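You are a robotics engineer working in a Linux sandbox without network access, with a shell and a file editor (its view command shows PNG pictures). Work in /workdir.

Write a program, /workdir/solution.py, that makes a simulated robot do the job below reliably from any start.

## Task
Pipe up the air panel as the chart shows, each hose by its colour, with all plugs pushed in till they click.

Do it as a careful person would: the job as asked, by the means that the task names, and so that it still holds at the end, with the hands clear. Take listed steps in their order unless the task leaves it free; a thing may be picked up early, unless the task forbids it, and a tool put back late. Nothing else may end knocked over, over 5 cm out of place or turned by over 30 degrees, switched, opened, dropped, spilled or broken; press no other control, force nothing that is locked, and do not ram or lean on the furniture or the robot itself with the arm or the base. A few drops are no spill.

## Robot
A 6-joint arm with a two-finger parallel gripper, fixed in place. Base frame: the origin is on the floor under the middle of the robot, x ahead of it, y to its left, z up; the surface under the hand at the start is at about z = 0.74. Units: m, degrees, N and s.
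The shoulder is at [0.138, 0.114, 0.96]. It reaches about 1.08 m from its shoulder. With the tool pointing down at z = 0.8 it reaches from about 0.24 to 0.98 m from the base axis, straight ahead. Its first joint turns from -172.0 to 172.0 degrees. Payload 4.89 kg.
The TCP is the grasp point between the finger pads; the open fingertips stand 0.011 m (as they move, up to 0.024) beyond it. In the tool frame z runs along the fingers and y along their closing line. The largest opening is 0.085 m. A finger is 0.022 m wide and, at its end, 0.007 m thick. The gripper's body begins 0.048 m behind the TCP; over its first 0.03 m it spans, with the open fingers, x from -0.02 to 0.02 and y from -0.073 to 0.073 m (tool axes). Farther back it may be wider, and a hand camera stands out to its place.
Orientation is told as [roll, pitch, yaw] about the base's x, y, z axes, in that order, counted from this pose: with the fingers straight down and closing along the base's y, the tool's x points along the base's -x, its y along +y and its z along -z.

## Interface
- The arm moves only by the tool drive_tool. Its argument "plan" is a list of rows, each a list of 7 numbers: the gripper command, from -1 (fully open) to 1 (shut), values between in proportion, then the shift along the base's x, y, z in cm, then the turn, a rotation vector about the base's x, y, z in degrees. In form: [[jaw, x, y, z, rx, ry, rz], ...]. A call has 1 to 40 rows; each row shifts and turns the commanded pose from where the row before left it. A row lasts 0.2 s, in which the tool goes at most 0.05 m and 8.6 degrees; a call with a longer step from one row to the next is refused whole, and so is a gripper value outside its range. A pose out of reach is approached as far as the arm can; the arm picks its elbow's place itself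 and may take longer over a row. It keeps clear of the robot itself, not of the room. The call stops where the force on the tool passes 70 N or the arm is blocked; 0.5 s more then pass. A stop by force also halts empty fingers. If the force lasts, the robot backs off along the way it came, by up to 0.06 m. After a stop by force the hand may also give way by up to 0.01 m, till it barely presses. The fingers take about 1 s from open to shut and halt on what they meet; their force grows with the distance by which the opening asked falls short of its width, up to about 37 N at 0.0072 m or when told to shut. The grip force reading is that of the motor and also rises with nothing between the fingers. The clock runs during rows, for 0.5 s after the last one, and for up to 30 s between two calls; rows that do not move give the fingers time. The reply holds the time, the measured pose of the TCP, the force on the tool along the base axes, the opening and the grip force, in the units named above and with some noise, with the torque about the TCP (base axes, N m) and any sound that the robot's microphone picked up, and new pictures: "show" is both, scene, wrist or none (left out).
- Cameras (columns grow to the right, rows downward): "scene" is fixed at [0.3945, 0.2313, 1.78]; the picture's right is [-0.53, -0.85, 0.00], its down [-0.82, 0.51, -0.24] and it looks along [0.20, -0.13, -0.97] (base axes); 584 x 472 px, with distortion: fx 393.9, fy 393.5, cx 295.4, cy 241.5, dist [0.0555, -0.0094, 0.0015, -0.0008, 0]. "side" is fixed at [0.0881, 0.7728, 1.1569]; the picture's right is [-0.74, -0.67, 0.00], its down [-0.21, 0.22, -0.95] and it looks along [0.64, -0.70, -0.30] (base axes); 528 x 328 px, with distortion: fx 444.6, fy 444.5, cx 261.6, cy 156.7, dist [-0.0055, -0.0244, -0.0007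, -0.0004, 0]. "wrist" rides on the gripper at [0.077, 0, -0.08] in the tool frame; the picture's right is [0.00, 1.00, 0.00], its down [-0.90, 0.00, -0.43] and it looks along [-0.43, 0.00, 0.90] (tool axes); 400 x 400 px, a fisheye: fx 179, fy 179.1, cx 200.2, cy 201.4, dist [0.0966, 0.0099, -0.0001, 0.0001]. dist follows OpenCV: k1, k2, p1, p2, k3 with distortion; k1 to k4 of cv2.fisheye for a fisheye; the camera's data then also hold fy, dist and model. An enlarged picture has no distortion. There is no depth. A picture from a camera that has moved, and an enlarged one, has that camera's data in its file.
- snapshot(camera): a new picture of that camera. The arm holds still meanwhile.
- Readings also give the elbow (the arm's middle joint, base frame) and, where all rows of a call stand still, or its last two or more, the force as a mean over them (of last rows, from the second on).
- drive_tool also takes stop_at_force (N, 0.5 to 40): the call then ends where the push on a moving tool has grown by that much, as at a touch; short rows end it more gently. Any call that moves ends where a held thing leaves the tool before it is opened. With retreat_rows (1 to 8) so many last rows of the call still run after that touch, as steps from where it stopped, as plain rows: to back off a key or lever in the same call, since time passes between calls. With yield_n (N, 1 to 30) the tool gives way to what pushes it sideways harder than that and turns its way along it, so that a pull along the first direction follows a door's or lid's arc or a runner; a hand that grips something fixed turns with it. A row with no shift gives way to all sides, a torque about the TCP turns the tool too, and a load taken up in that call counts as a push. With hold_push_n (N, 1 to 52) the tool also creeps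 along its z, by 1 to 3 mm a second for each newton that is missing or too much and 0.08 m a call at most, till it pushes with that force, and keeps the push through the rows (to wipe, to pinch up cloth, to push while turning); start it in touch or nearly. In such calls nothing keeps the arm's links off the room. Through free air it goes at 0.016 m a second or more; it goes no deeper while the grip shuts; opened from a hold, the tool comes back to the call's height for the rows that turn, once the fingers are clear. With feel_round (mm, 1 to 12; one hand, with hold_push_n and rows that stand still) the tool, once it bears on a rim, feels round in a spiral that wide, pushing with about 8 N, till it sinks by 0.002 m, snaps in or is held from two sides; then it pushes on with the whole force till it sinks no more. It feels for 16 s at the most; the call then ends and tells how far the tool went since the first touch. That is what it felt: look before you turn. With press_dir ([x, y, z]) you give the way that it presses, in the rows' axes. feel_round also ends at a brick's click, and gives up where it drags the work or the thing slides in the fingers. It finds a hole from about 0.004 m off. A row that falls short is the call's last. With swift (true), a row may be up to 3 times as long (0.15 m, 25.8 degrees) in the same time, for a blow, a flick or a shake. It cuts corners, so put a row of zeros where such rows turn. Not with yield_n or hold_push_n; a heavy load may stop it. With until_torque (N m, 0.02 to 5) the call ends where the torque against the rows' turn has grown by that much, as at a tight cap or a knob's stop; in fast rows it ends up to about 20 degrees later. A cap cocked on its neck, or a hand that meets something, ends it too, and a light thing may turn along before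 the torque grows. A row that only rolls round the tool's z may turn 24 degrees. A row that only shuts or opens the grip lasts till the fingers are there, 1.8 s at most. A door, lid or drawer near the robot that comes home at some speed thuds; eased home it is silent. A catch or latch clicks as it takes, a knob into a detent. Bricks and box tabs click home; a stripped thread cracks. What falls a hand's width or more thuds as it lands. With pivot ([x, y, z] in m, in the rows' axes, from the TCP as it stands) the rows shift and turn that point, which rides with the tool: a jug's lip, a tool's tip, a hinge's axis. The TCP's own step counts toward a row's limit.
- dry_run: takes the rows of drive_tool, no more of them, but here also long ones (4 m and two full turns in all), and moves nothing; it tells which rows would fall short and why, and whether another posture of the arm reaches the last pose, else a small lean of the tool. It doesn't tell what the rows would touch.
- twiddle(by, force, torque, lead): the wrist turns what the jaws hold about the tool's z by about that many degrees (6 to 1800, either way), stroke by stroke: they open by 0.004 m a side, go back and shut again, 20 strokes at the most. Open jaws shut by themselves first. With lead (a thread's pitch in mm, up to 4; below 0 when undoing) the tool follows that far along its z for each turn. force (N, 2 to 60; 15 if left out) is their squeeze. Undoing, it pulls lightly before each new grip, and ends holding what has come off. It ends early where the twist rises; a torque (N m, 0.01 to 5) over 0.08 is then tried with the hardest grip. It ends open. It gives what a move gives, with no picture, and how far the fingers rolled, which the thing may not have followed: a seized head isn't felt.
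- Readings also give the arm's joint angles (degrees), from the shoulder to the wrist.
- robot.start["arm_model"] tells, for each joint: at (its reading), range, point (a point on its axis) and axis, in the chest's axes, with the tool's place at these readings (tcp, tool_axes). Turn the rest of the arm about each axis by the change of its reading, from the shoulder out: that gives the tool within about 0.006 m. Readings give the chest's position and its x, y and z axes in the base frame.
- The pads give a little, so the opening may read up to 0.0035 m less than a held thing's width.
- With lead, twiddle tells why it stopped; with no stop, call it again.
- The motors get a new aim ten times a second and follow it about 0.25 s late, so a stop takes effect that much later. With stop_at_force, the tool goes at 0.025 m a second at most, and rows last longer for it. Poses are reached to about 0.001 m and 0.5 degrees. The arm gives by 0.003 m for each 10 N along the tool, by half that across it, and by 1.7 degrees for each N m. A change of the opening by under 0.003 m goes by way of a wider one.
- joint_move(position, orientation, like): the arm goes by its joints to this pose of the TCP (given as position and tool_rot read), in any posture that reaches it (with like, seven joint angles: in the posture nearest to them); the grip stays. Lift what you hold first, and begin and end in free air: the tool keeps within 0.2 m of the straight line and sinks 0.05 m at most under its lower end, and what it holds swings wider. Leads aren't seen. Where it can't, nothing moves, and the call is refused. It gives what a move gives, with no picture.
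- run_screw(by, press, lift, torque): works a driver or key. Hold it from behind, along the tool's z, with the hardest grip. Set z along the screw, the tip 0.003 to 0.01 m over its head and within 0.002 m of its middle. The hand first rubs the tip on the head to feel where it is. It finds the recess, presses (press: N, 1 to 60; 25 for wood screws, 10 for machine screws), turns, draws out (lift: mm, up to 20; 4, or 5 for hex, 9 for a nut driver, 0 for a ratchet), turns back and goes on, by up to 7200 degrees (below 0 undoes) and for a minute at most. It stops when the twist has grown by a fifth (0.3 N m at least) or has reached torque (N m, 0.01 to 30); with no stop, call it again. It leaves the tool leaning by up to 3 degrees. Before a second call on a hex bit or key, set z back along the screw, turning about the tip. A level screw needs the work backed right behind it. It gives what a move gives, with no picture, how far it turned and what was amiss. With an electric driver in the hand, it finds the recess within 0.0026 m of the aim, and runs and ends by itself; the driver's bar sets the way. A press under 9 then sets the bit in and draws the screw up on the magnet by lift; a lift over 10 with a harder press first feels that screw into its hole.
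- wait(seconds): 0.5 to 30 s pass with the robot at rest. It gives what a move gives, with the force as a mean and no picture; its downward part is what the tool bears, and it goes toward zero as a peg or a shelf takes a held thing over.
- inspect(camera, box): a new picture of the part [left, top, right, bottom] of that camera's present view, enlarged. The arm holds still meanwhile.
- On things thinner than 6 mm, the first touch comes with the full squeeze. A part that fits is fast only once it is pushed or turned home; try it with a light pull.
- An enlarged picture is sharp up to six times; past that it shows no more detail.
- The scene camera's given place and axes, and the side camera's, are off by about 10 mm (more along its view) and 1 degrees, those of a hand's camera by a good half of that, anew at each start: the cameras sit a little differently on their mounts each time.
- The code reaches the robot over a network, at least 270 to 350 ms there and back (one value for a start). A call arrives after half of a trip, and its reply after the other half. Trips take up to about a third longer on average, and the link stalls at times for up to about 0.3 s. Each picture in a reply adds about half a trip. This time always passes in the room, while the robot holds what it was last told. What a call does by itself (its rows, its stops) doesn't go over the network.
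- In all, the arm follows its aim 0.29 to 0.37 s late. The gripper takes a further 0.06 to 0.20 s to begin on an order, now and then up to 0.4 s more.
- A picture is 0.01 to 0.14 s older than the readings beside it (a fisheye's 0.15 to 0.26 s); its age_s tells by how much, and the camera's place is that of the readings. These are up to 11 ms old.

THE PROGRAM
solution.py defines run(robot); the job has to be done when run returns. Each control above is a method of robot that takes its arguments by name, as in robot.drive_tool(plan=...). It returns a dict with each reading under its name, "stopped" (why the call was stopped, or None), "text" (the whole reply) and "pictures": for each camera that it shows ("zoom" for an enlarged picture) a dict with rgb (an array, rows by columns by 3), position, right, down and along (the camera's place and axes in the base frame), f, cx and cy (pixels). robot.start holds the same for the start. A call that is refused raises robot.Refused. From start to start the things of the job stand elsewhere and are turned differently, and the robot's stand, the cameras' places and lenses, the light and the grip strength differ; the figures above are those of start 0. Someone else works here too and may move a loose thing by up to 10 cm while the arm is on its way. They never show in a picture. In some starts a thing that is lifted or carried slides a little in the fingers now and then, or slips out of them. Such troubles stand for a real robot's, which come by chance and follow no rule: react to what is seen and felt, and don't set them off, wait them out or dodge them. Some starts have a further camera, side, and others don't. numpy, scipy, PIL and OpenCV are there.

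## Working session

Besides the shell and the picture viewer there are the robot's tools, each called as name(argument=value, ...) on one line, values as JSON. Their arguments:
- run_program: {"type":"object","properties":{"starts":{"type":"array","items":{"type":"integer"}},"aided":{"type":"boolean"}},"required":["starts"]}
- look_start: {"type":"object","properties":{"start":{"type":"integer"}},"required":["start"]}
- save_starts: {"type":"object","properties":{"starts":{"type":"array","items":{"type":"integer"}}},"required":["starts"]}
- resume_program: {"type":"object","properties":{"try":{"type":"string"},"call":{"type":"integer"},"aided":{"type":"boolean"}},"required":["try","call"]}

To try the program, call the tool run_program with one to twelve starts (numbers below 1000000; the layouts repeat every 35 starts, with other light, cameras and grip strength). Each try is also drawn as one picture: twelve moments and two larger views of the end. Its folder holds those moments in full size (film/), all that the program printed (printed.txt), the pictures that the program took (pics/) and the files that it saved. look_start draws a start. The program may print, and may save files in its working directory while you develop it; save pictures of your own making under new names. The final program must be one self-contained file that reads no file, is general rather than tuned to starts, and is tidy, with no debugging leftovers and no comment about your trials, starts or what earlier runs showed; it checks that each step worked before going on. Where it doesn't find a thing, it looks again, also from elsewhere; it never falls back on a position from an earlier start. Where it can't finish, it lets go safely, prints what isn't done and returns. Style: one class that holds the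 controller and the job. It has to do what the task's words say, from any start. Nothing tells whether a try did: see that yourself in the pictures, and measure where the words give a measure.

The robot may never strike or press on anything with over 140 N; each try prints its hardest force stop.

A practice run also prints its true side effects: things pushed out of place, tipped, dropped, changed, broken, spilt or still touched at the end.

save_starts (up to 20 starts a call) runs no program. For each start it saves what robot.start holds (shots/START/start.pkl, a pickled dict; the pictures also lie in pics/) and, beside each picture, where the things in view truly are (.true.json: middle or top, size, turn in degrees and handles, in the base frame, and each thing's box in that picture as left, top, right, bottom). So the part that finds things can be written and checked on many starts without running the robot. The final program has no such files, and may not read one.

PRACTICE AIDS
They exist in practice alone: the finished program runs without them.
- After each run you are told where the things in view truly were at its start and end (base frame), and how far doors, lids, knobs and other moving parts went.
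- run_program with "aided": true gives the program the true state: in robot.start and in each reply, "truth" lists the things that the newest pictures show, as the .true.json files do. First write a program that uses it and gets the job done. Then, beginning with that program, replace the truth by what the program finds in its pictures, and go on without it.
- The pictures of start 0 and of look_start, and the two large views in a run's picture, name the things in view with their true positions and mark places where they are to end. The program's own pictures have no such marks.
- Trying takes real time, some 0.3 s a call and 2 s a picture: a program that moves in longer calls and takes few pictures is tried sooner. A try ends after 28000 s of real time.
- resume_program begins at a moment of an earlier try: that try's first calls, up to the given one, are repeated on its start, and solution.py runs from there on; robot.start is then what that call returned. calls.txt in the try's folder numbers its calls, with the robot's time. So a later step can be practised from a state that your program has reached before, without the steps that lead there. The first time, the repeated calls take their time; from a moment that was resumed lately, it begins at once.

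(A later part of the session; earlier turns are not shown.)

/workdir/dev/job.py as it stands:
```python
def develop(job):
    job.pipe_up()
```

run_program(starts=[482,517,552,587,456,491,448,449,450,452,453,454])

```text
start 482: the program ran to its end; ended at 609 s after 243 calls; force stops 0; side effects: none; picture: runs/040_start482/film.png
truly, at the start (base frame, m): black air hose middle [0.672, 0.455, 0.743]; black hose plug middle [0.614, 0.33, 0.747], turned 163.0 degrees; black hose plug middle [0.668, 0.317, 0.747], turned 166.0 degrees; black air hose middle [0.736, 0.542, 0.744]; black hose plug middle [0.75, 0.418, 0.747], turned 25.0 degrees; black hose plug middle [0.793, 0.407, 0.747], turned 16.0 degrees; blue air hose middle [0.544, -0.153, 0.731]; blue hose plug middle [0.583, -0.021, 0.747], turned 149.0 degrees; blue hose plug middle [0.632, -0.05, 0.747], turned 148.0 degrees; white air hose middle [0.687, 0.068, 0.743]; white hose plug middle [0.65, 0.147, 0.747], turned -60.0 degrees; white hose plug middle [0.706, 0.153, 0.747], turned -93.0 degrees; blue air hose middle [0.739, -0.075, 0.743]; blue hose plug middle [0.674, 0.048, 0.747], turned 148.0 degrees; blue hose plug middle [0.727, 0.064, 0.747], turned -136.0 degrees; red air hose middle [0.768, 0.29, 0.746]
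truly, at the end (base frame, m): black air hose middle [0.721, 0.356, 0.762]; black hose plug middle [0.824, 0.191, 0.78], turned -90.0 degrees; black hose plug middle [0.824, 0.52, 0.78], turned -90.0 degrees; black air hose middle [0.715, 0.335, 0.762]; black hose plug middle [0.824, 0.445, 0.78], turned 92.0 degrees; black hose plug middle [0.824, 0.233, 0.78], turned 90.0 degrees; blue air hose middle [0.709, -0.019, 0.772]; blue hose plug middle [0.824, 0.065, 0.78], turned -90.0 degrees; blue hose plug middle [0.824, -0.09, 0.78], turned 90.0 degrees; white air hose middle [0.748, 0.043, 0.761]; white hose plug middle [0.824, 0.107, 0.78], turned 91.0 degrees; white hose plug middle [0.824, -0.015, 0.78], turned -101.0 degrees; blue air hose middle [0.725, -0.02, 0.789]; blue hose plug middle [0.824, 0.149, 0.78], turned -86.0 degrees; blue hose plug middle [0.824, -0.195, 0.78], turned 96.0 degrees; red air hose middle [0.769, 0.314, 0.756]
All hoses are plugged in.

start 517: the program ran to its end; ended at 1021 s after 420 calls; force stops 0; side effects: none; picture: runs/040_start517/film.png
truly, at the start (base frame, m): black air hose middle [0.672, 0.455, 0.743]; black hose plug middle [0.614, 0.33, 0.747], turned 163.0 degrees; black hose plug middle [0.668, 0.317, 0.747], turned 166.0 degrees; black air hose middle [0.736, 0.542, 0.744]; black hose plug middle [0.75, 0.418, 0.747], turned 25.0 degrees; black hose plug middle [0.793, 0.407, 0.747], turned 16.0 degrees; blue air hose middle [0.544, -0.153, 0.731]; blue hose plug middle [0.583, -0.021, 0.747], turned 149.0 degrees; blue hose plug middle [0.632, -0.05, 0.747], turned 148.0 degrees; white air hose middle [0.687, 0.068, 0.743]; white hose plug middle [0.65, 0.147, 0.747], turned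 -60.0 degrees; white hose plug middle [0.706, 0.153, 0.747], turned -93.0 degrees; blue air hose middle [0.739, -0.075, 0.743]; blue hose plug middle [0.674, 0.048, 0.747], turned 148.0 degrees; blue hose plug middle [0.727, 0.064, 0.747], turned -136.0 degrees; red air hose middle [0.768, 0.29, 0.746]
truly, at the end (base frame, m): black air hose middle [0.752, 0.354, 0.768]; black hose plug middle [0.824, 0.191, 0.78], turned -89.0 degrees; black hose plug middle [0.824, 0.519, 0.78], turned -89.0 degrees; black air hose middle [0.72, 0.342, 0.767]; black hose plug middle [0.822, 0.445, 0.78], turned 82.0 degrees; black hose plug middle [0.824, 0.233, 0.78], turned 92.0 degrees; blue air hose middle [0.695, -0.008, 0.756]; blue hose plug middle [0.824, 0.065, 0.78], turned 98.0 degrees; blue hose plug middle [0.824, -0.09, 0.78], turned 90.0 degrees; white air hose middle [0.747, 0.043, 0.764]; white hose plug middle [0.824, 0.107, 0.78], turned 91.0 degrees; white hose plug middle [0.824, -0.015, 0.78], turned 105.0 degrees; blue air hose middle [0.725, -0.023, 0.76]; blue hose plug middle [0.824, 0.149, 0.78], turned -90.0 degrees; blue hose plug middle [0.824, -0.195, 0.78], turned -97.0 degrees; red air hose middle [0.767, 0.319, 0.758]
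All hoses are plugged in.

start 552: the program ran to its end; ended at 665 s after 279 calls; force stops 0; side effects: none; picture: runs/040_start552/film.png
truly, at the start (base frame, m): black air hose middle [0.672, 0.456, 0.743]; black hose plug middle [0.614, 0.33, 0.747], turned 163.0 degrees; black hose plug middle [0.668, 0.317, 0.747], turned 166.0 degrees; black air hose middle [0.736, 0.542, 0.744]; black hose plug middle [0.75, 0.418, 0.747], turned 25.0 degrees; black hose plug middle [0.793, 0.407, 0.747], turned 16.0 degrees; blue air hose middle [0.544, -0.152, 0.731]; blue hose plug middle [0.583, -0.021, 0.747], turned 149.0 degrees; blue hose plug middle [0.632, -0.05, 0.747], turned 148.0 degrees; white air hose middle [0.687, 0.068, 0.743]; white hose plug middle [0.65, 0.147, 0.747], turned -60.0 degrees; white hose plug middle [0.706, 0.153, 0.747], turned -93.0 degrees; blue air hose middle [0.739, -0.074, 0.743]; blue hose plug middle [0.674, 0.048, 0.747], turned 148.0 degrees; blue hose plug middle [0.727, 0.064, 0.747], turned -136.0 degrees; red air hose middle [0.768, 0.29, 0.746]
truly, at the end (base frame, m): black air hose middle [0.72, 0.357, 0.76]; black hose plug middle [0.824, 0.191, 0.78], turned -90.0 degrees; black hose plug middle [0.824, 0.52, 0.78], turned -90.0 degrees; black air hose middle [0.716, 0.337, 0.759]; black hose plug middle [0.824, 0.445, 0.78], turned 89.0 degrees; black hose plug middle [0.824, 0.233, 0.78], turned 90.0 degrees; blue air hose middle [0.71, -0.02, 0.774]; blue hose plug middle [0.824, 0.065, 0.78], turned 87.0 degrees; blue hose plug middle [0.824, -0.09, 0.78], turned 90.0 degrees; white air hose middle [0.748, 0.043, 0.761]; white hose plug middle [0.824, 0.107, 0.779], turned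 95.0 degrees; white hose plug middle [0.824, -0.015, 0.78], turned -146.0 degrees; blue air hose middle [0.724, -0.021, 0.791]; blue hose plug middle [0.824, 0.149, 0.78], turned 81.0 degrees; blue hose plug middle [0.824, -0.195, 0.78], turned 92.0 degrees; red air hose middle [0.769, 0.314, 0.756]
All hoses are plugged in.

start 587: the program ran to its end; ended at 593 s after 243 calls; force stops 0; side effects: none; picture: runs/040_start587/film.png
truly, at the start (base frame, m): black air hose middle [0.672, 0.456, 0.743]; black hose plug middle [0.614, 0.33, 0.747], turned 163.0 degrees; black hose plug middle [0.668, 0.317, 0.747], turned 166.0 degrees; black air hose middle [0.736, 0.542, 0.744]; black hose plug middle [0.75, 0.418, 0.747], turned 25.0 degrees; black hose plug middle [0.793, 0.407, 0.747], turned 16.0 degrees; blue air hose middle [0.544, -0.152, 0.731]; blue hose plug middle [0.583, -0.021, 0.747], turned 149.0 degrees; blue hose plug middle [0.632, -0.05, 0.747], turned 148.0 degrees; white air hose middle [0.687, 0.068, 0.743]; white hose plug middle [0.65, 0.147, 0.747], turned -60.0 degrees; white hose plug middle [0.706, 0.153, 0.747], turned -93.0 degrees; blue air hose middle [0.739, -0.074, 0.743]; blue hose plug middle [0.674, 0.048, 0.747], turned 148.0 degrees; blue hose plug middle [0.727, 0.064, 0.747], turned -136.0 degrees; red air hose middle [0.768, 0.29, 0.746]
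truly, at the end (base frame, m): black air hose middle [0.72, 0.357, 0.761]; black hose plug middle [0.824, 0.191, 0.78], turned -86.0 degrees; black hose plug middle [0.824, 0.52, 0.78], turned -89.0 degrees; black air hose middle [0.716, 0.336, 0.761]; black hose plug middle [0.824, 0.445, 0.78], turned 91.0 degrees; black hose plug middle [0.824, 0.233, 0.78], turned 90.0 degrees; blue air hose middle [0.695, -0.008, 0.755]; blue hose plug middle [0.824, 0.065, 0.78], turned -96.0 degrees; blue hose plug middle [0.824, -0.09, 0.78], turned 91.0 degrees; white air hose middle [0.747, 0.043, 0.764]; white hose plug middle [0.824, 0.107, 0.78], turned 91.0 degrees; white hose plug middle [0.824, -0.015, 0.78], turned -92.0 degrees; blue air hose middle [0.725, -0.023, 0.76]; blue hose plug middle [0.824, 0.149, 0.78], turned -87.0 degrees; blue hose plug middle [0.824, -0.195, 0.78], turned 94.0 degrees; red air hose middle [0.769, 0.314, 0.756]
All hoses are plugged in.

start 456: the program ran to its end; ended at 509 s after 203 calls; force stops 0; side effects: none; picture: runs/040_start456/film.png
truly, at the start (base frame, m): black air hose middle [0.568, 0.541, 0.742]; black hose plug middle [0.536, 0.407, 0.747], turned 6.0 degrees; black hose plug middle [0.592, 0.405, 0.747], turned 8.0 degrees; black air hose middle [0.657, 0.54, 0.742]; black hose plug middle [0.629, 0.405, 0.747], turned 7.0 degrees; black hose plug middle [0.685, 0.404, 0.747], turned 10.0 degrees; blue air hose middle [0.505, -0.045, 0.737]; blue hose plug middle [0.548, 0.087, 0.747], turned 149.0 degrees; blue hose plug middle [0.596, 0.058, 0.747], turned 149.0 degrees; white air hose middle [0.629, 0.169, 0.743]; white hose plug middle [0.596, 0.227, 0.747], turned 13.0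 degrees; white hose plug middle [0.642, 0.259, 0.747], turned -136.0 degrees; blue air hose middle [0.702, 0.023, 0.742]; blue hose plug middle [0.65, 0.152, 0.747], turned 7.0 degrees; blue hose plug middle [0.705, 0.162, 0.747], turned -155.0 degrees; red air hose middle [0.722, 0.382, 0.746]
truly, at the end (base frame, m): black air hose middle [0.67, 0.456, 0.761]; black hose plug middle [0.774, 0.291, 0.78], turned -85.0 degrees; black hose plug middle [0.774, 0.62, 0.78], turned -90.0 degrees; black air hose middle [0.649, 0.439, 0.756]; black hose plug middle [0.774, 0.333, 0.78], turned 90.0 degrees; black hose plug middle [0.774, 0.545, 0.78], turned 92.0 degrees; blue air hose middle [0.699, 0.076, 0.769]; blue hose plug middle [0.774, -0.095, 0.78], turned 90.0 degrees; blue hose plug middle [0.774, 0.249, 0.78], turned 97.0 degrees; white air hose middle [0.704, 0.162, 0.762]; white hose plug middle [0.774, 0.207, 0.78], turned 78.0 degrees; white hose plug middle [0.774, 0.085, 0.78], turned 90.0 degrees; blue air hose middle [0.644, 0.086, 0.756]; blue hose plug middle [0.774, 0.165, 0.78], turned 94.0 degrees; blue hose plug middle [0.774, 0.01, 0.78], turned -91.0 degrees; red air hose middle [0.719, 0.413, 0.758]
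All hoses are plugged in.

start 491: the program ran to its end; ended at 613 s after 249 calls; force stops 0; side effects: none; picture: runs/040_start491/film.png
truly, at the start (base frame, m): black air hose middle [0.568, 0.541, 0.742]; black hose plug middle [0.536, 0.406, 0.747], turned 6.0 degrees; black hose plug middle [0.592, 0.405, 0.747], turned 8.0 degrees; black air hose middle [0.658, 0.54, 0.742]; black hose plug middle [0.629, 0.404, 0.747], turned 7.0 degrees; black hose plug middle [0.685, 0.404, 0.747], turned 10.0 degrees; blue air hose middle [0.505, -0.045, 0.737]; blue hose plug middle [0.548, 0.087, 0.747], turned 149.0 degrees; blue hose plug middle [0.596, 0.058, 0.747], turned 149.0 degrees; white air hose middle [0.629, 0.169, 0.743]; white hose plug middle [0.596, 0.227, 0.747], turned 12.0 degrees; white hose plug middle [0.642, 0.259, 0.747], turned -136.0 degrees; blue air hose middle [0.702, 0.023, 0.742]; blue hose plug middle [0.65, 0.151, 0.747], turned 7.0 degrees; blue hose plug middle [0.705, 0.162, 0.747], turned -155.0 degrees; red air hose middle [0.722, 0.382, 0.746]
truly, at the end (base frame, m): black air hose middle [0.67, 0.457, 0.76]; black hose plug middle [0.774, 0.291, 0.78], turned -93.0 degrees; black hose plug middle [0.774, 0.62, 0.78], turned -91.0 degrees; black air hose middle [0.65, 0.439, 0.755]; black hose plug middle [0.774, 0.333, 0.78], turned -102.0 degrees; black hose plug middle [0.774, 0.545, 0.78], turned -100.0 degrees; blue air hose middle [0.7, 0.075, 0.769]; blue hose plug middle [0.774, -0.095, 0.78], turned 90.0 degrees; blue hose plug middle [0.774, 0.249, 0.78], turned 81.0 degrees; white air hose middle [0.705, 0.163, 0.763]; white hose plug middle [0.774, 0.207, 0.78], turned 95.0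 degrees; white hose plug middle [0.774, 0.085, 0.78], turned 106.0 degrees; blue air hose middle [0.644, 0.086, 0.755]; blue hose plug middle [0.774, 0.165, 0.779], turned 102.0 degrees; blue hose plug middle [0.774, 0.01, 0.78], turned 92.0 degrees; red air hose middle [0.719, 0.413, 0.758]
All hoses are plugged in.

start 448: the program ran to its end; ended at 550 s after 226 calls; force stops 0; side effects: none; picture: runs/040_start448/film.png
truly, at the start (base frame, m): black air hose middle [0.616, 0.566, 0.743]; black hose plug middle [0.58, 0.436, 0.747], turned -12.0 degrees; black hose plug middle [0.63, 0.425, 0.747], turned 4.0 degrees; black air hose middle [0.58, 0.432, 0.742]; black hose plug middle [0.511, 0.312, 0.747], turned 150.0 degrees; black hose plug middle [0.564, 0.293, 0.747], turned 2.0 degrees; blue air hose middle [0.511, -0.178, 0.742]; blue hose plug middle [0.503, -0.04, 0.747], turned -178.0 degrees; blue hose plug middle [0.558, -0.048, 0.747], turned -179.0 degrees; white air hose middle [0.483, 0.083, 0.743]; white hose plug middle [0.498, 0.169, 0.747], turned -109.0 degrees; white hose plug middle [0.547, 0.142, 0.747], turned -156.0 degrees; blue air hose middle [0.693, -0.149, 0.742]; blue hose plug middle [0.622, -0.034, 0.747], turned -147.0 degrees; blue hose plug middle [0.672, -0.009, 0.747], turned -148.0 degrees; red air hose middle [0.672, 0.261, 0.75]
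truly, at the end (base frame, m): black air hose middle [0.603, 0.348, 0.756]; black hose plug middle [0.724, 0.233, 0.78], turned 91.0 degrees; black hose plug middle [0.724, 0.445, 0.78], turned 94.0 degrees; black air hose middle [0.619, 0.358, 0.762]; black hose plug middle [0.724, 0.191, 0.78], turned 91.0 degrees; black hose plug middle [0.724, 0.52, 0.78], turned 92.0 degrees; blue air hose middle [0.624, -0.023, 0.76]; blue hose plug middle [0.724, 0.149, 0.78], turned -93.0 degrees; blue hose plug middle [0.724, -0.195, 0.78], turned -95.0 degrees; white air hose middle [0.645, 0.046, 0.77]; white hose plug middle [0.724, 0.107, 0.78], turned 78.0 degrees; white hose plug middle [0.724, -0.015, 0.78], turned -92.0 degrees; blue air hose middle [0.595, -0.002, 0.756]; blue hose plug middle [0.724, 0.065, 0.78], turned -94.0 degrees; blue hose plug middle [0.724, -0.09, 0.78], turned -92.0 degrees; red air hose middle [0.667, 0.315, 0.762]
All hoses are plugged in.

start 449: the program ran to its end; ended at 538 s after 215 calls; force stops 0; side effects: none; picture: runs/040_start449/film.png
truly, at the start (base frame, m): black air hose middle [0.674, 0.471, 0.744]; black hose plug middle [0.602, 0.352, 0.747], turned 157.0 degrees; black hose plug middle [0.653, 0.335, 0.747], turned 162.0 degrees; black air hose middle [0.733, 0.459, 0.742]; black hose plug middle [0.712, 0.322, 0.747], turned -1.0 degrees; black hose plug middle [0.766, 0.325, 0.747], turned 166.0 degrees; blue air hose middle [0.623, -0.139, 0.742]; blue hose plug middle [0.583, -0.007, 0.747], turned -164.0 degrees; blue hose plug middle [0.639, -0.002, 0.747], turned -165.0 degrees; white air hose middle [0.679, 0.095, 0.743]; white hose plug middle [0.65, 0.177, 0.747],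 turned -54.0 degrees; white hose plug middle [0.706, 0.178, 0.747], turned -120.0 degrees; blue air hose middle [0.767, -0.085, 0.742]; blue hose plug middle [0.718, 0.045, 0.747], turned -155.0 degrees; blue hose plug middle [0.774, 0.054, 0.747], turned -160.0 degrees; red air hose middle [0.769, 0.306, 0.746]
truly, at the end (base frame, m): black air hose middle [0.742, 0.356, 0.763]; black hose plug middle [0.824, 0.52, 0.78], turned -91.0 degrees; black hose plug middle [0.824, 0.191, 0.78], turned 98.0 degrees; black air hose middle [0.705, 0.325, 0.755]; black hose plug middle [0.824, 0.233, 0.78], turned 94.0 degrees; black hose plug middle [0.824, 0.445, 0.78], turned 108.0 degrees; blue air hose middle [0.723, -0.024, 0.762]; blue hose plug middle [0.824, 0.149, 0.779], turned 100.0 degrees; blue hose plug middle [0.824, -0.195, 0.78], turned -86.0 degrees; white air hose middle [0.746, 0.045, 0.77]; white hose plug middle [0.824, 0.107, 0.78], turned 91.0 degrees; white hose plug middle [0.824, -0.015, 0.78], turned 108.0 degrees; blue air hose middle [0.694, -0.013, 0.755]; blue hose plug middle [0.824, 0.065, 0.78], turned 97.0 degrees; blue hose plug middle [0.824, -0.09, 0.78], turned 92.0 degrees; red air hose middle [0.782, 0.295, 0.754]
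All hoses are plugged in.

start 450: the program ran to its end; ended at 572 s after 229 calls; force stops 0; side effects: none; picture: runs/040_start450/film.png
truly, at the start (base frame, m): black air hose middle [0.575, 0.588, 0.742]; black hose plug middle [0.487, 0.481, 0.747], turned -20.0 degrees; black hose plug middle [0.537, 0.455, 0.747], turned -18.0 degrees; black air hose middle [0.693, 0.692, 0.742]; black hose plug middle [0.645, 0.562, 0.747], turned -1.0 degrees; black hose plug middle [0.701, 0.554, 0.747], turned 1.0 degrees; blue air hose middle [0.615, 0.085, 0.742]; blue hose plug middle [0.594, 0.222, 0.747], turned -163.0 degrees; blue hose plug middle [0.65, 0.219, 0.747], turned -12.0 degrees; white air hose middle [0.512, 0.293, 0.743]; white hose plug middle [0.474, 0.371, 0.747], turned -45.0 degrees; white hose plug middle [0.529, 0.379, 0.747], turned -111.0 degrees; blue air hose middle [0.682, -0.003, 0.743]; blue hose plug middle [0.603, 0.109, 0.747], turned -161.0 degrees; blue hose plug middle [0.66, 0.135, 0.747], turned 14.0 degrees; red air hose middle [0.69, 0.416, 0.746]
truly, at the end (base frame, m): black air hose middle [0.619, 0.506, 0.76]; black hose plug middle [0.724, 0.341, 0.779], turned -103.0 degrees; black hose plug middle [0.724, 0.67, 0.78], turned -94.0 degrees; black air hose middle [0.599, 0.491, 0.755]; black hose plug middle [0.724, 0.383, 0.78], turned -91.0 degrees; black hose plug middle [0.724, 0.595, 0.78], turned 94.0 degrees; blue air hose middle [0.602, 0.149, 0.756]; blue hose plug middle [0.724, 0.215, 0.78], turned -90.0 degrees; blue hose plug middle [0.724, 0.06, 0.78], turned -97.0 degrees; white air hose middle [0.646, 0.195, 0.766]; white hose plug middle [0.724, 0.257, 0.78],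 turned 93.0 degrees; white hose plug middle [0.724, 0.135, 0.78], turned -98.0 degrees; blue air hose middle [0.673, 0.119, 0.772]; blue hose plug middle [0.724, 0.299, 0.78], turned 91.0 degrees; blue hose plug middle [0.724, -0.045, 0.78], turned -90.0 degrees; red air hose middle [0.668, 0.461, 0.759]
All hoses are plugged in.

start 452: the program ran to its end; ended at 620 s after 254 calls; force stops 0; side effects: none; picture: runs/040_start452/film.png
truly, at the start (base frame, m): black air hose middle [0.536, 0.492, 0.742]; black hose plug middle [0.551, 0.354, 0.747], turned -172.0 degrees; black hose plug middle [0.604, 0.372, 0.747], turned 26.0 degrees; black air hose middle [0.738, 0.466, 0.742]; black hose plug middle [0.657, 0.36, 0.747], turned -31.0 degrees; black hose plug middle [0.703, 0.329, 0.747], turned -28.0 degrees; blue air hose middle [0.633, -0.232, 0.742]; blue hose plug middle [0.569, -0.109, 0.747], turned -48.0 degrees; blue hose plug middle [0.623, -0.094, 0.747], turned -159.0 degrees; white air hose middle [0.576, 0.017, 0.743]; white hose plug middle [0.578, 0.105, 0.747], turned -82.0 degrees; white hose plug middle [0.631, 0.085, 0.747], turned -152.0 degrees; blue air hose middle [0.588, -0.104, 0.745]; blue hose plug middle [0.579, 0.032, 0.747], turned 173.0 degrees; blue hose plug middle [0.634, 0.022, 0.747], turned -179.0 degrees; red air hose middle [0.71, 0.285, 0.746]
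truly, at the end (base frame, m): black air hose middle [0.669, 0.355, 0.763]; black hose plug middle [0.774, 0.191, 0.78], turned 154.0 degrees; black hose plug middle [0.774, 0.52, 0.78], turned 101.0 degrees; black air hose middle [0.65, 0.332, 0.761]; black hose plug middle [0.773, 0.234, 0.781], turned 3.0 degrees; black hose plug middle [0.774, 0.445, 0.78], turned 87.0 degrees; blue air hose middle [0.682, -0.016, 0.761]; blue hose plug middle [0.774, 0.149, 0.78], turned -99.0 degrees; blue hose plug middle [0.774, -0.195, 0.78], turned 90.0 degrees; white air hose middle [0.698, 0.044, 0.761]; white hose plug middle [0.774, 0.107, 0.78], turned 93.0 degrees; white hose plug middle [0.774, -0.015, 0.78], turned 108.0 degrees; blue air hose middle [0.653, 0.016, 0.76]; blue hose plug middle [0.774, 0.065, 0.78], turned 94.0 degrees; blue hose plug middle [0.773, -0.089, 0.78], turned 89.0 degrees; red air hose middle [0.719, 0.312, 0.759]
All hoses are plugged in.

start 453: the program ran to its end; ended at 637 s after 250 calls; force stops 0; side effects: none; picture: runs/040_start453/film.png
truly, at the start (base frame, m): black air hose middle [0.668, 0.659, 0.742]; black hose plug middle [0.583, 0.549, 0.747], turned -16.0 degrees; black hose plug middle [0.633, 0.525, 0.747], turned -14.0 degrees; black air hose middle [0.564, 0.544, 0.744]; black hose plug middle [0.575, 0.407, 0.747], turned 21.0 degrees; black hose plug middle [0.628, 0.425, 0.747], turned 22.0 degrees; blue air hose middle [0.563, -0.086, 0.742]; blue hose plug middle [0.532, 0.049, 0.747], turned -168.0 degrees; blue hose plug middle [0.588, 0.05, 0.747], turned -169.0 degrees; white air hose middle [0.568, 0.152, 0.743]; white hose plug middle [0.556, 0.238, 0.747], turned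 -64.0 degrees; white hose plug middle [0.611, 0.227, 0.747], turned -129.0 degrees; blue air hose middle [0.689, -0.08, 0.742]; blue hose plug middle [0.682, 0.059, 0.747], turned -178.0 degrees; blue hose plug middle [0.737, 0.05, 0.747], turned -179.0 degrees; red air hose middle [0.729, 0.383, 0.746]
truly, at the end (base frame, m): black air hose middle [0.649, 0.443, 0.758]; black hose plug middle [0.774, 0.333, 0.78], turned -94.0 degrees; black hose plug middle [0.774, 0.545, 0.78], turned -96.0 degrees; black air hose middle [0.669, 0.46, 0.76]; black hose plug middle [0.774, 0.291, 0.78], turned 87.0 degrees; black hose plug middle [0.774, 0.62, 0.78], turned -90.0 degrees; blue air hose middle [0.673, 0.076, 0.762]; blue hose plug middle [0.774, 0.249, 0.78], turned 100.0 degrees; blue hose plug middle [0.774, -0.095, 0.78], turned 87.0 degrees; white air hose middle [0.696, 0.146, 0.77]; white hose plug middle [0.774, 0.207, 0.78], turned 83.0 degrees; white hose plug middle [0.774, 0.085, 0.78], turned -93.0 degrees; blue air hose middle [0.644, 0.086, 0.755]; blue hose plug middle [0.774, 0.165, 0.78], turned -91.0 degrees; blue hose plug middle [0.774, 0.01, 0.78], turned -91.0 degrees; red air hose middle [0.719, 0.414, 0.756]
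All hoses are plugged in.

start 454: the program ran to its end; ended at 510 s after 203 calls; force stops 0; side effects: none; picture: runs/040_start454/film.png
truly, at the start (base frame, m): black air hose middle [0.623, 0.653, 0.742]; black hose plug middle [0.553, 0.533, 0.747], turned -11.0 degrees; black hose plug middle [0.606, 0.516, 0.747], turned -9.0 degrees; black air hose middle [0.733, 0.637, 0.742]; black hose plug middle [0.672, 0.513, 0.747], turned -7.0 degrees; black hose plug middle [0.726, 0.499, 0.747], turned -5.0 degrees; blue air hose middle [0.6, -0.017, 0.743]; blue hose plug middle [0.528, 0.103, 0.747], turned 19.0 degrees; blue hose plug middle [0.582, 0.12, 0.747], turned 20.0 degrees; white air hose middle [0.572, 0.256, 0.743]; white hose plug middle [0.553, 0.341, 0.747], turned -59.0 degrees; white hose plug middle [0.609, 0.335, 0.747], turned -124.0 degrees; blue air hose middle [0.669, -0.086, 0.743]; blue hose plug middle [0.704, 0.048, 0.747], turned 154.0 degrees; blue hose plug middle [0.755, 0.024, 0.747], turned -151.0 degrees; red air hose middle [0.739, 0.362, 0.746]
truly, at the end (base frame, m): black air hose middle [0.67, 0.456, 0.76]; black hose plug middle [0.774, 0.291, 0.78], turned -100.0 degrees; black hose plug middle [0.774, 0.62, 0.78], turned -90.0 degrees; black air hose middle [0.667, 0.439, 0.757]; black hose plug middle [0.774, 0.545, 0.78], turned 97.0 degrees; black hose plug middle [0.774, 0.333, 0.78], turned -65.0 degrees; blue air hose middle [0.678, 0.078, 0.765]; blue hose plug middle [0.774, 0.249, 0.78], turned 95.0 degrees; blue hose plug middle [0.774, -0.095, 0.78], turned -91.0 degrees; white air hose middle [0.696, 0.145, 0.767]; white hose plug middle [0.774, 0.207, 0.78], turned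 89.0 degrees; white hose plug middle [0.774, 0.085, 0.78], turned -90.0 degrees; blue air hose middle [0.681, 0.043, 0.758]; blue hose plug middle [0.774, 0.165, 0.78], turned -94.0 degrees; blue hose plug middle [0.773, 0.01, 0.779], turned -97.0 degrees; red air hose middle [0.718, 0.409, 0.759]
All hoses are plugged in.
```

```bash
cd /workdir; cat dev/final.sh; cat dev/build.sh; wc dev/main.py; python3 dev/an.py 040 | head -100
```

```text
#!/bin/bash
# clean build
cd /workdir; { grep -v '#DEV' dev/main.py | cat -s | python3 -c "
import sys,re
s=sys.stdin.read().rstrip('\n').replace('\n\nclass PanelPiper','\n\n\nclass PanelPiper')
print(s+'\n\n\ndef run(robot):\n    PanelPiper(robot).pipe_up()')"; } > ${1:-solution.py}; python3 -m py_compile ${1:-solution.py}
#!/bin/bash
cd /workdir; cat dev/main.py dev/harness.py ${1:-dev/job.py} > solution.py; python3 -m py_compile solution.py
 1148  7492 65332 dev/main.py
040_start448 |IN|OUT|P stop@55|P|UP|DOWN|5|VAC|4|3 tug5@161|3 clutter_0.2@174|1|2
040_start449 |IN|OUT|(black) tug2@50|P|UP|DOWN|5|VAC|4|3|1|2
040_start450 |IN|OUT|P|(white) tug2@69|UP|DOWN|VAC|4|5 tug2@147|5|3|1|2
040_start452 |IN|OUT|(black) tug2@50|P|UP|DOWN|VAC|4|5 tug6@147|5|3|1|2 stop@218 put_back@218 seat_gap_STOP_IN_1.0_0.0025@225 stop@230|2 clutter_0.15@237
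040_start453 |IN|OUT|P|UP|DOWN|5|VAC|4|3|1|2 tug3@186|2 clutter_0.11@198 stop@207 stop@211 stop@215 stop@219 stop@223 put_back@225|2
040_start454 |IN|OUT|P|UP|DOWN|5|VAC|4|3|1|2
040_start456 |IN|OUT|P|UP|DOWN|VAC|4|5|3|1|2
040_start482 |IN|OUT|P|(blue) tug2@69|UP|DOWN tug2@99|DOWN|VAC|4|3 tug6@161|5|3|1|2
040_start491 |IN|OUT|P|UP|DOWN|VAC|5 tug2@119|5 clutter_0.16@133 stop@136|5 clutter_0.16@143 stop@146|5 tug2@151|4 clutter_0.07@165|5|3|1|2
040_start517 |IN|OUT|P|(blue) tug2@69|UP|DOWN tug2@99|DOWN|VAC|4|3 tug6@161|5|3|1|2 stop@235 stop@239 stop@243 stop@247 stop@251 put_back@253|2 unseen@261|2 tug5@266 stop@273|2 tug2@281|2 clutter_0.05@295 stop@301 put_back@301|2 tug5@307|2 stop@330 stop@334 stop@342 stop@346 put_back@348|2 tug4@357 stop@362|2 tug7@367 stop@372|2 tug11@377|2 tug4@389|2
040_start552 |IN|OUT|P|(blue) tug2@69|UP|DOWN tug2@99|DOWN|VAC|4|3 tug6@161|3 clutter_0.1@173 stop@179 put_back@179 seat_gap_4_0.85_0.0015@185 stop@190|5|3 tug2@213|3|1|2
040_start587 |IN|OUT|P|(blue) tug2@69|UP|DOWN tug2@99|DOWN|VAC|4|3 tug6@161 stop@166|5|3|1|2
```

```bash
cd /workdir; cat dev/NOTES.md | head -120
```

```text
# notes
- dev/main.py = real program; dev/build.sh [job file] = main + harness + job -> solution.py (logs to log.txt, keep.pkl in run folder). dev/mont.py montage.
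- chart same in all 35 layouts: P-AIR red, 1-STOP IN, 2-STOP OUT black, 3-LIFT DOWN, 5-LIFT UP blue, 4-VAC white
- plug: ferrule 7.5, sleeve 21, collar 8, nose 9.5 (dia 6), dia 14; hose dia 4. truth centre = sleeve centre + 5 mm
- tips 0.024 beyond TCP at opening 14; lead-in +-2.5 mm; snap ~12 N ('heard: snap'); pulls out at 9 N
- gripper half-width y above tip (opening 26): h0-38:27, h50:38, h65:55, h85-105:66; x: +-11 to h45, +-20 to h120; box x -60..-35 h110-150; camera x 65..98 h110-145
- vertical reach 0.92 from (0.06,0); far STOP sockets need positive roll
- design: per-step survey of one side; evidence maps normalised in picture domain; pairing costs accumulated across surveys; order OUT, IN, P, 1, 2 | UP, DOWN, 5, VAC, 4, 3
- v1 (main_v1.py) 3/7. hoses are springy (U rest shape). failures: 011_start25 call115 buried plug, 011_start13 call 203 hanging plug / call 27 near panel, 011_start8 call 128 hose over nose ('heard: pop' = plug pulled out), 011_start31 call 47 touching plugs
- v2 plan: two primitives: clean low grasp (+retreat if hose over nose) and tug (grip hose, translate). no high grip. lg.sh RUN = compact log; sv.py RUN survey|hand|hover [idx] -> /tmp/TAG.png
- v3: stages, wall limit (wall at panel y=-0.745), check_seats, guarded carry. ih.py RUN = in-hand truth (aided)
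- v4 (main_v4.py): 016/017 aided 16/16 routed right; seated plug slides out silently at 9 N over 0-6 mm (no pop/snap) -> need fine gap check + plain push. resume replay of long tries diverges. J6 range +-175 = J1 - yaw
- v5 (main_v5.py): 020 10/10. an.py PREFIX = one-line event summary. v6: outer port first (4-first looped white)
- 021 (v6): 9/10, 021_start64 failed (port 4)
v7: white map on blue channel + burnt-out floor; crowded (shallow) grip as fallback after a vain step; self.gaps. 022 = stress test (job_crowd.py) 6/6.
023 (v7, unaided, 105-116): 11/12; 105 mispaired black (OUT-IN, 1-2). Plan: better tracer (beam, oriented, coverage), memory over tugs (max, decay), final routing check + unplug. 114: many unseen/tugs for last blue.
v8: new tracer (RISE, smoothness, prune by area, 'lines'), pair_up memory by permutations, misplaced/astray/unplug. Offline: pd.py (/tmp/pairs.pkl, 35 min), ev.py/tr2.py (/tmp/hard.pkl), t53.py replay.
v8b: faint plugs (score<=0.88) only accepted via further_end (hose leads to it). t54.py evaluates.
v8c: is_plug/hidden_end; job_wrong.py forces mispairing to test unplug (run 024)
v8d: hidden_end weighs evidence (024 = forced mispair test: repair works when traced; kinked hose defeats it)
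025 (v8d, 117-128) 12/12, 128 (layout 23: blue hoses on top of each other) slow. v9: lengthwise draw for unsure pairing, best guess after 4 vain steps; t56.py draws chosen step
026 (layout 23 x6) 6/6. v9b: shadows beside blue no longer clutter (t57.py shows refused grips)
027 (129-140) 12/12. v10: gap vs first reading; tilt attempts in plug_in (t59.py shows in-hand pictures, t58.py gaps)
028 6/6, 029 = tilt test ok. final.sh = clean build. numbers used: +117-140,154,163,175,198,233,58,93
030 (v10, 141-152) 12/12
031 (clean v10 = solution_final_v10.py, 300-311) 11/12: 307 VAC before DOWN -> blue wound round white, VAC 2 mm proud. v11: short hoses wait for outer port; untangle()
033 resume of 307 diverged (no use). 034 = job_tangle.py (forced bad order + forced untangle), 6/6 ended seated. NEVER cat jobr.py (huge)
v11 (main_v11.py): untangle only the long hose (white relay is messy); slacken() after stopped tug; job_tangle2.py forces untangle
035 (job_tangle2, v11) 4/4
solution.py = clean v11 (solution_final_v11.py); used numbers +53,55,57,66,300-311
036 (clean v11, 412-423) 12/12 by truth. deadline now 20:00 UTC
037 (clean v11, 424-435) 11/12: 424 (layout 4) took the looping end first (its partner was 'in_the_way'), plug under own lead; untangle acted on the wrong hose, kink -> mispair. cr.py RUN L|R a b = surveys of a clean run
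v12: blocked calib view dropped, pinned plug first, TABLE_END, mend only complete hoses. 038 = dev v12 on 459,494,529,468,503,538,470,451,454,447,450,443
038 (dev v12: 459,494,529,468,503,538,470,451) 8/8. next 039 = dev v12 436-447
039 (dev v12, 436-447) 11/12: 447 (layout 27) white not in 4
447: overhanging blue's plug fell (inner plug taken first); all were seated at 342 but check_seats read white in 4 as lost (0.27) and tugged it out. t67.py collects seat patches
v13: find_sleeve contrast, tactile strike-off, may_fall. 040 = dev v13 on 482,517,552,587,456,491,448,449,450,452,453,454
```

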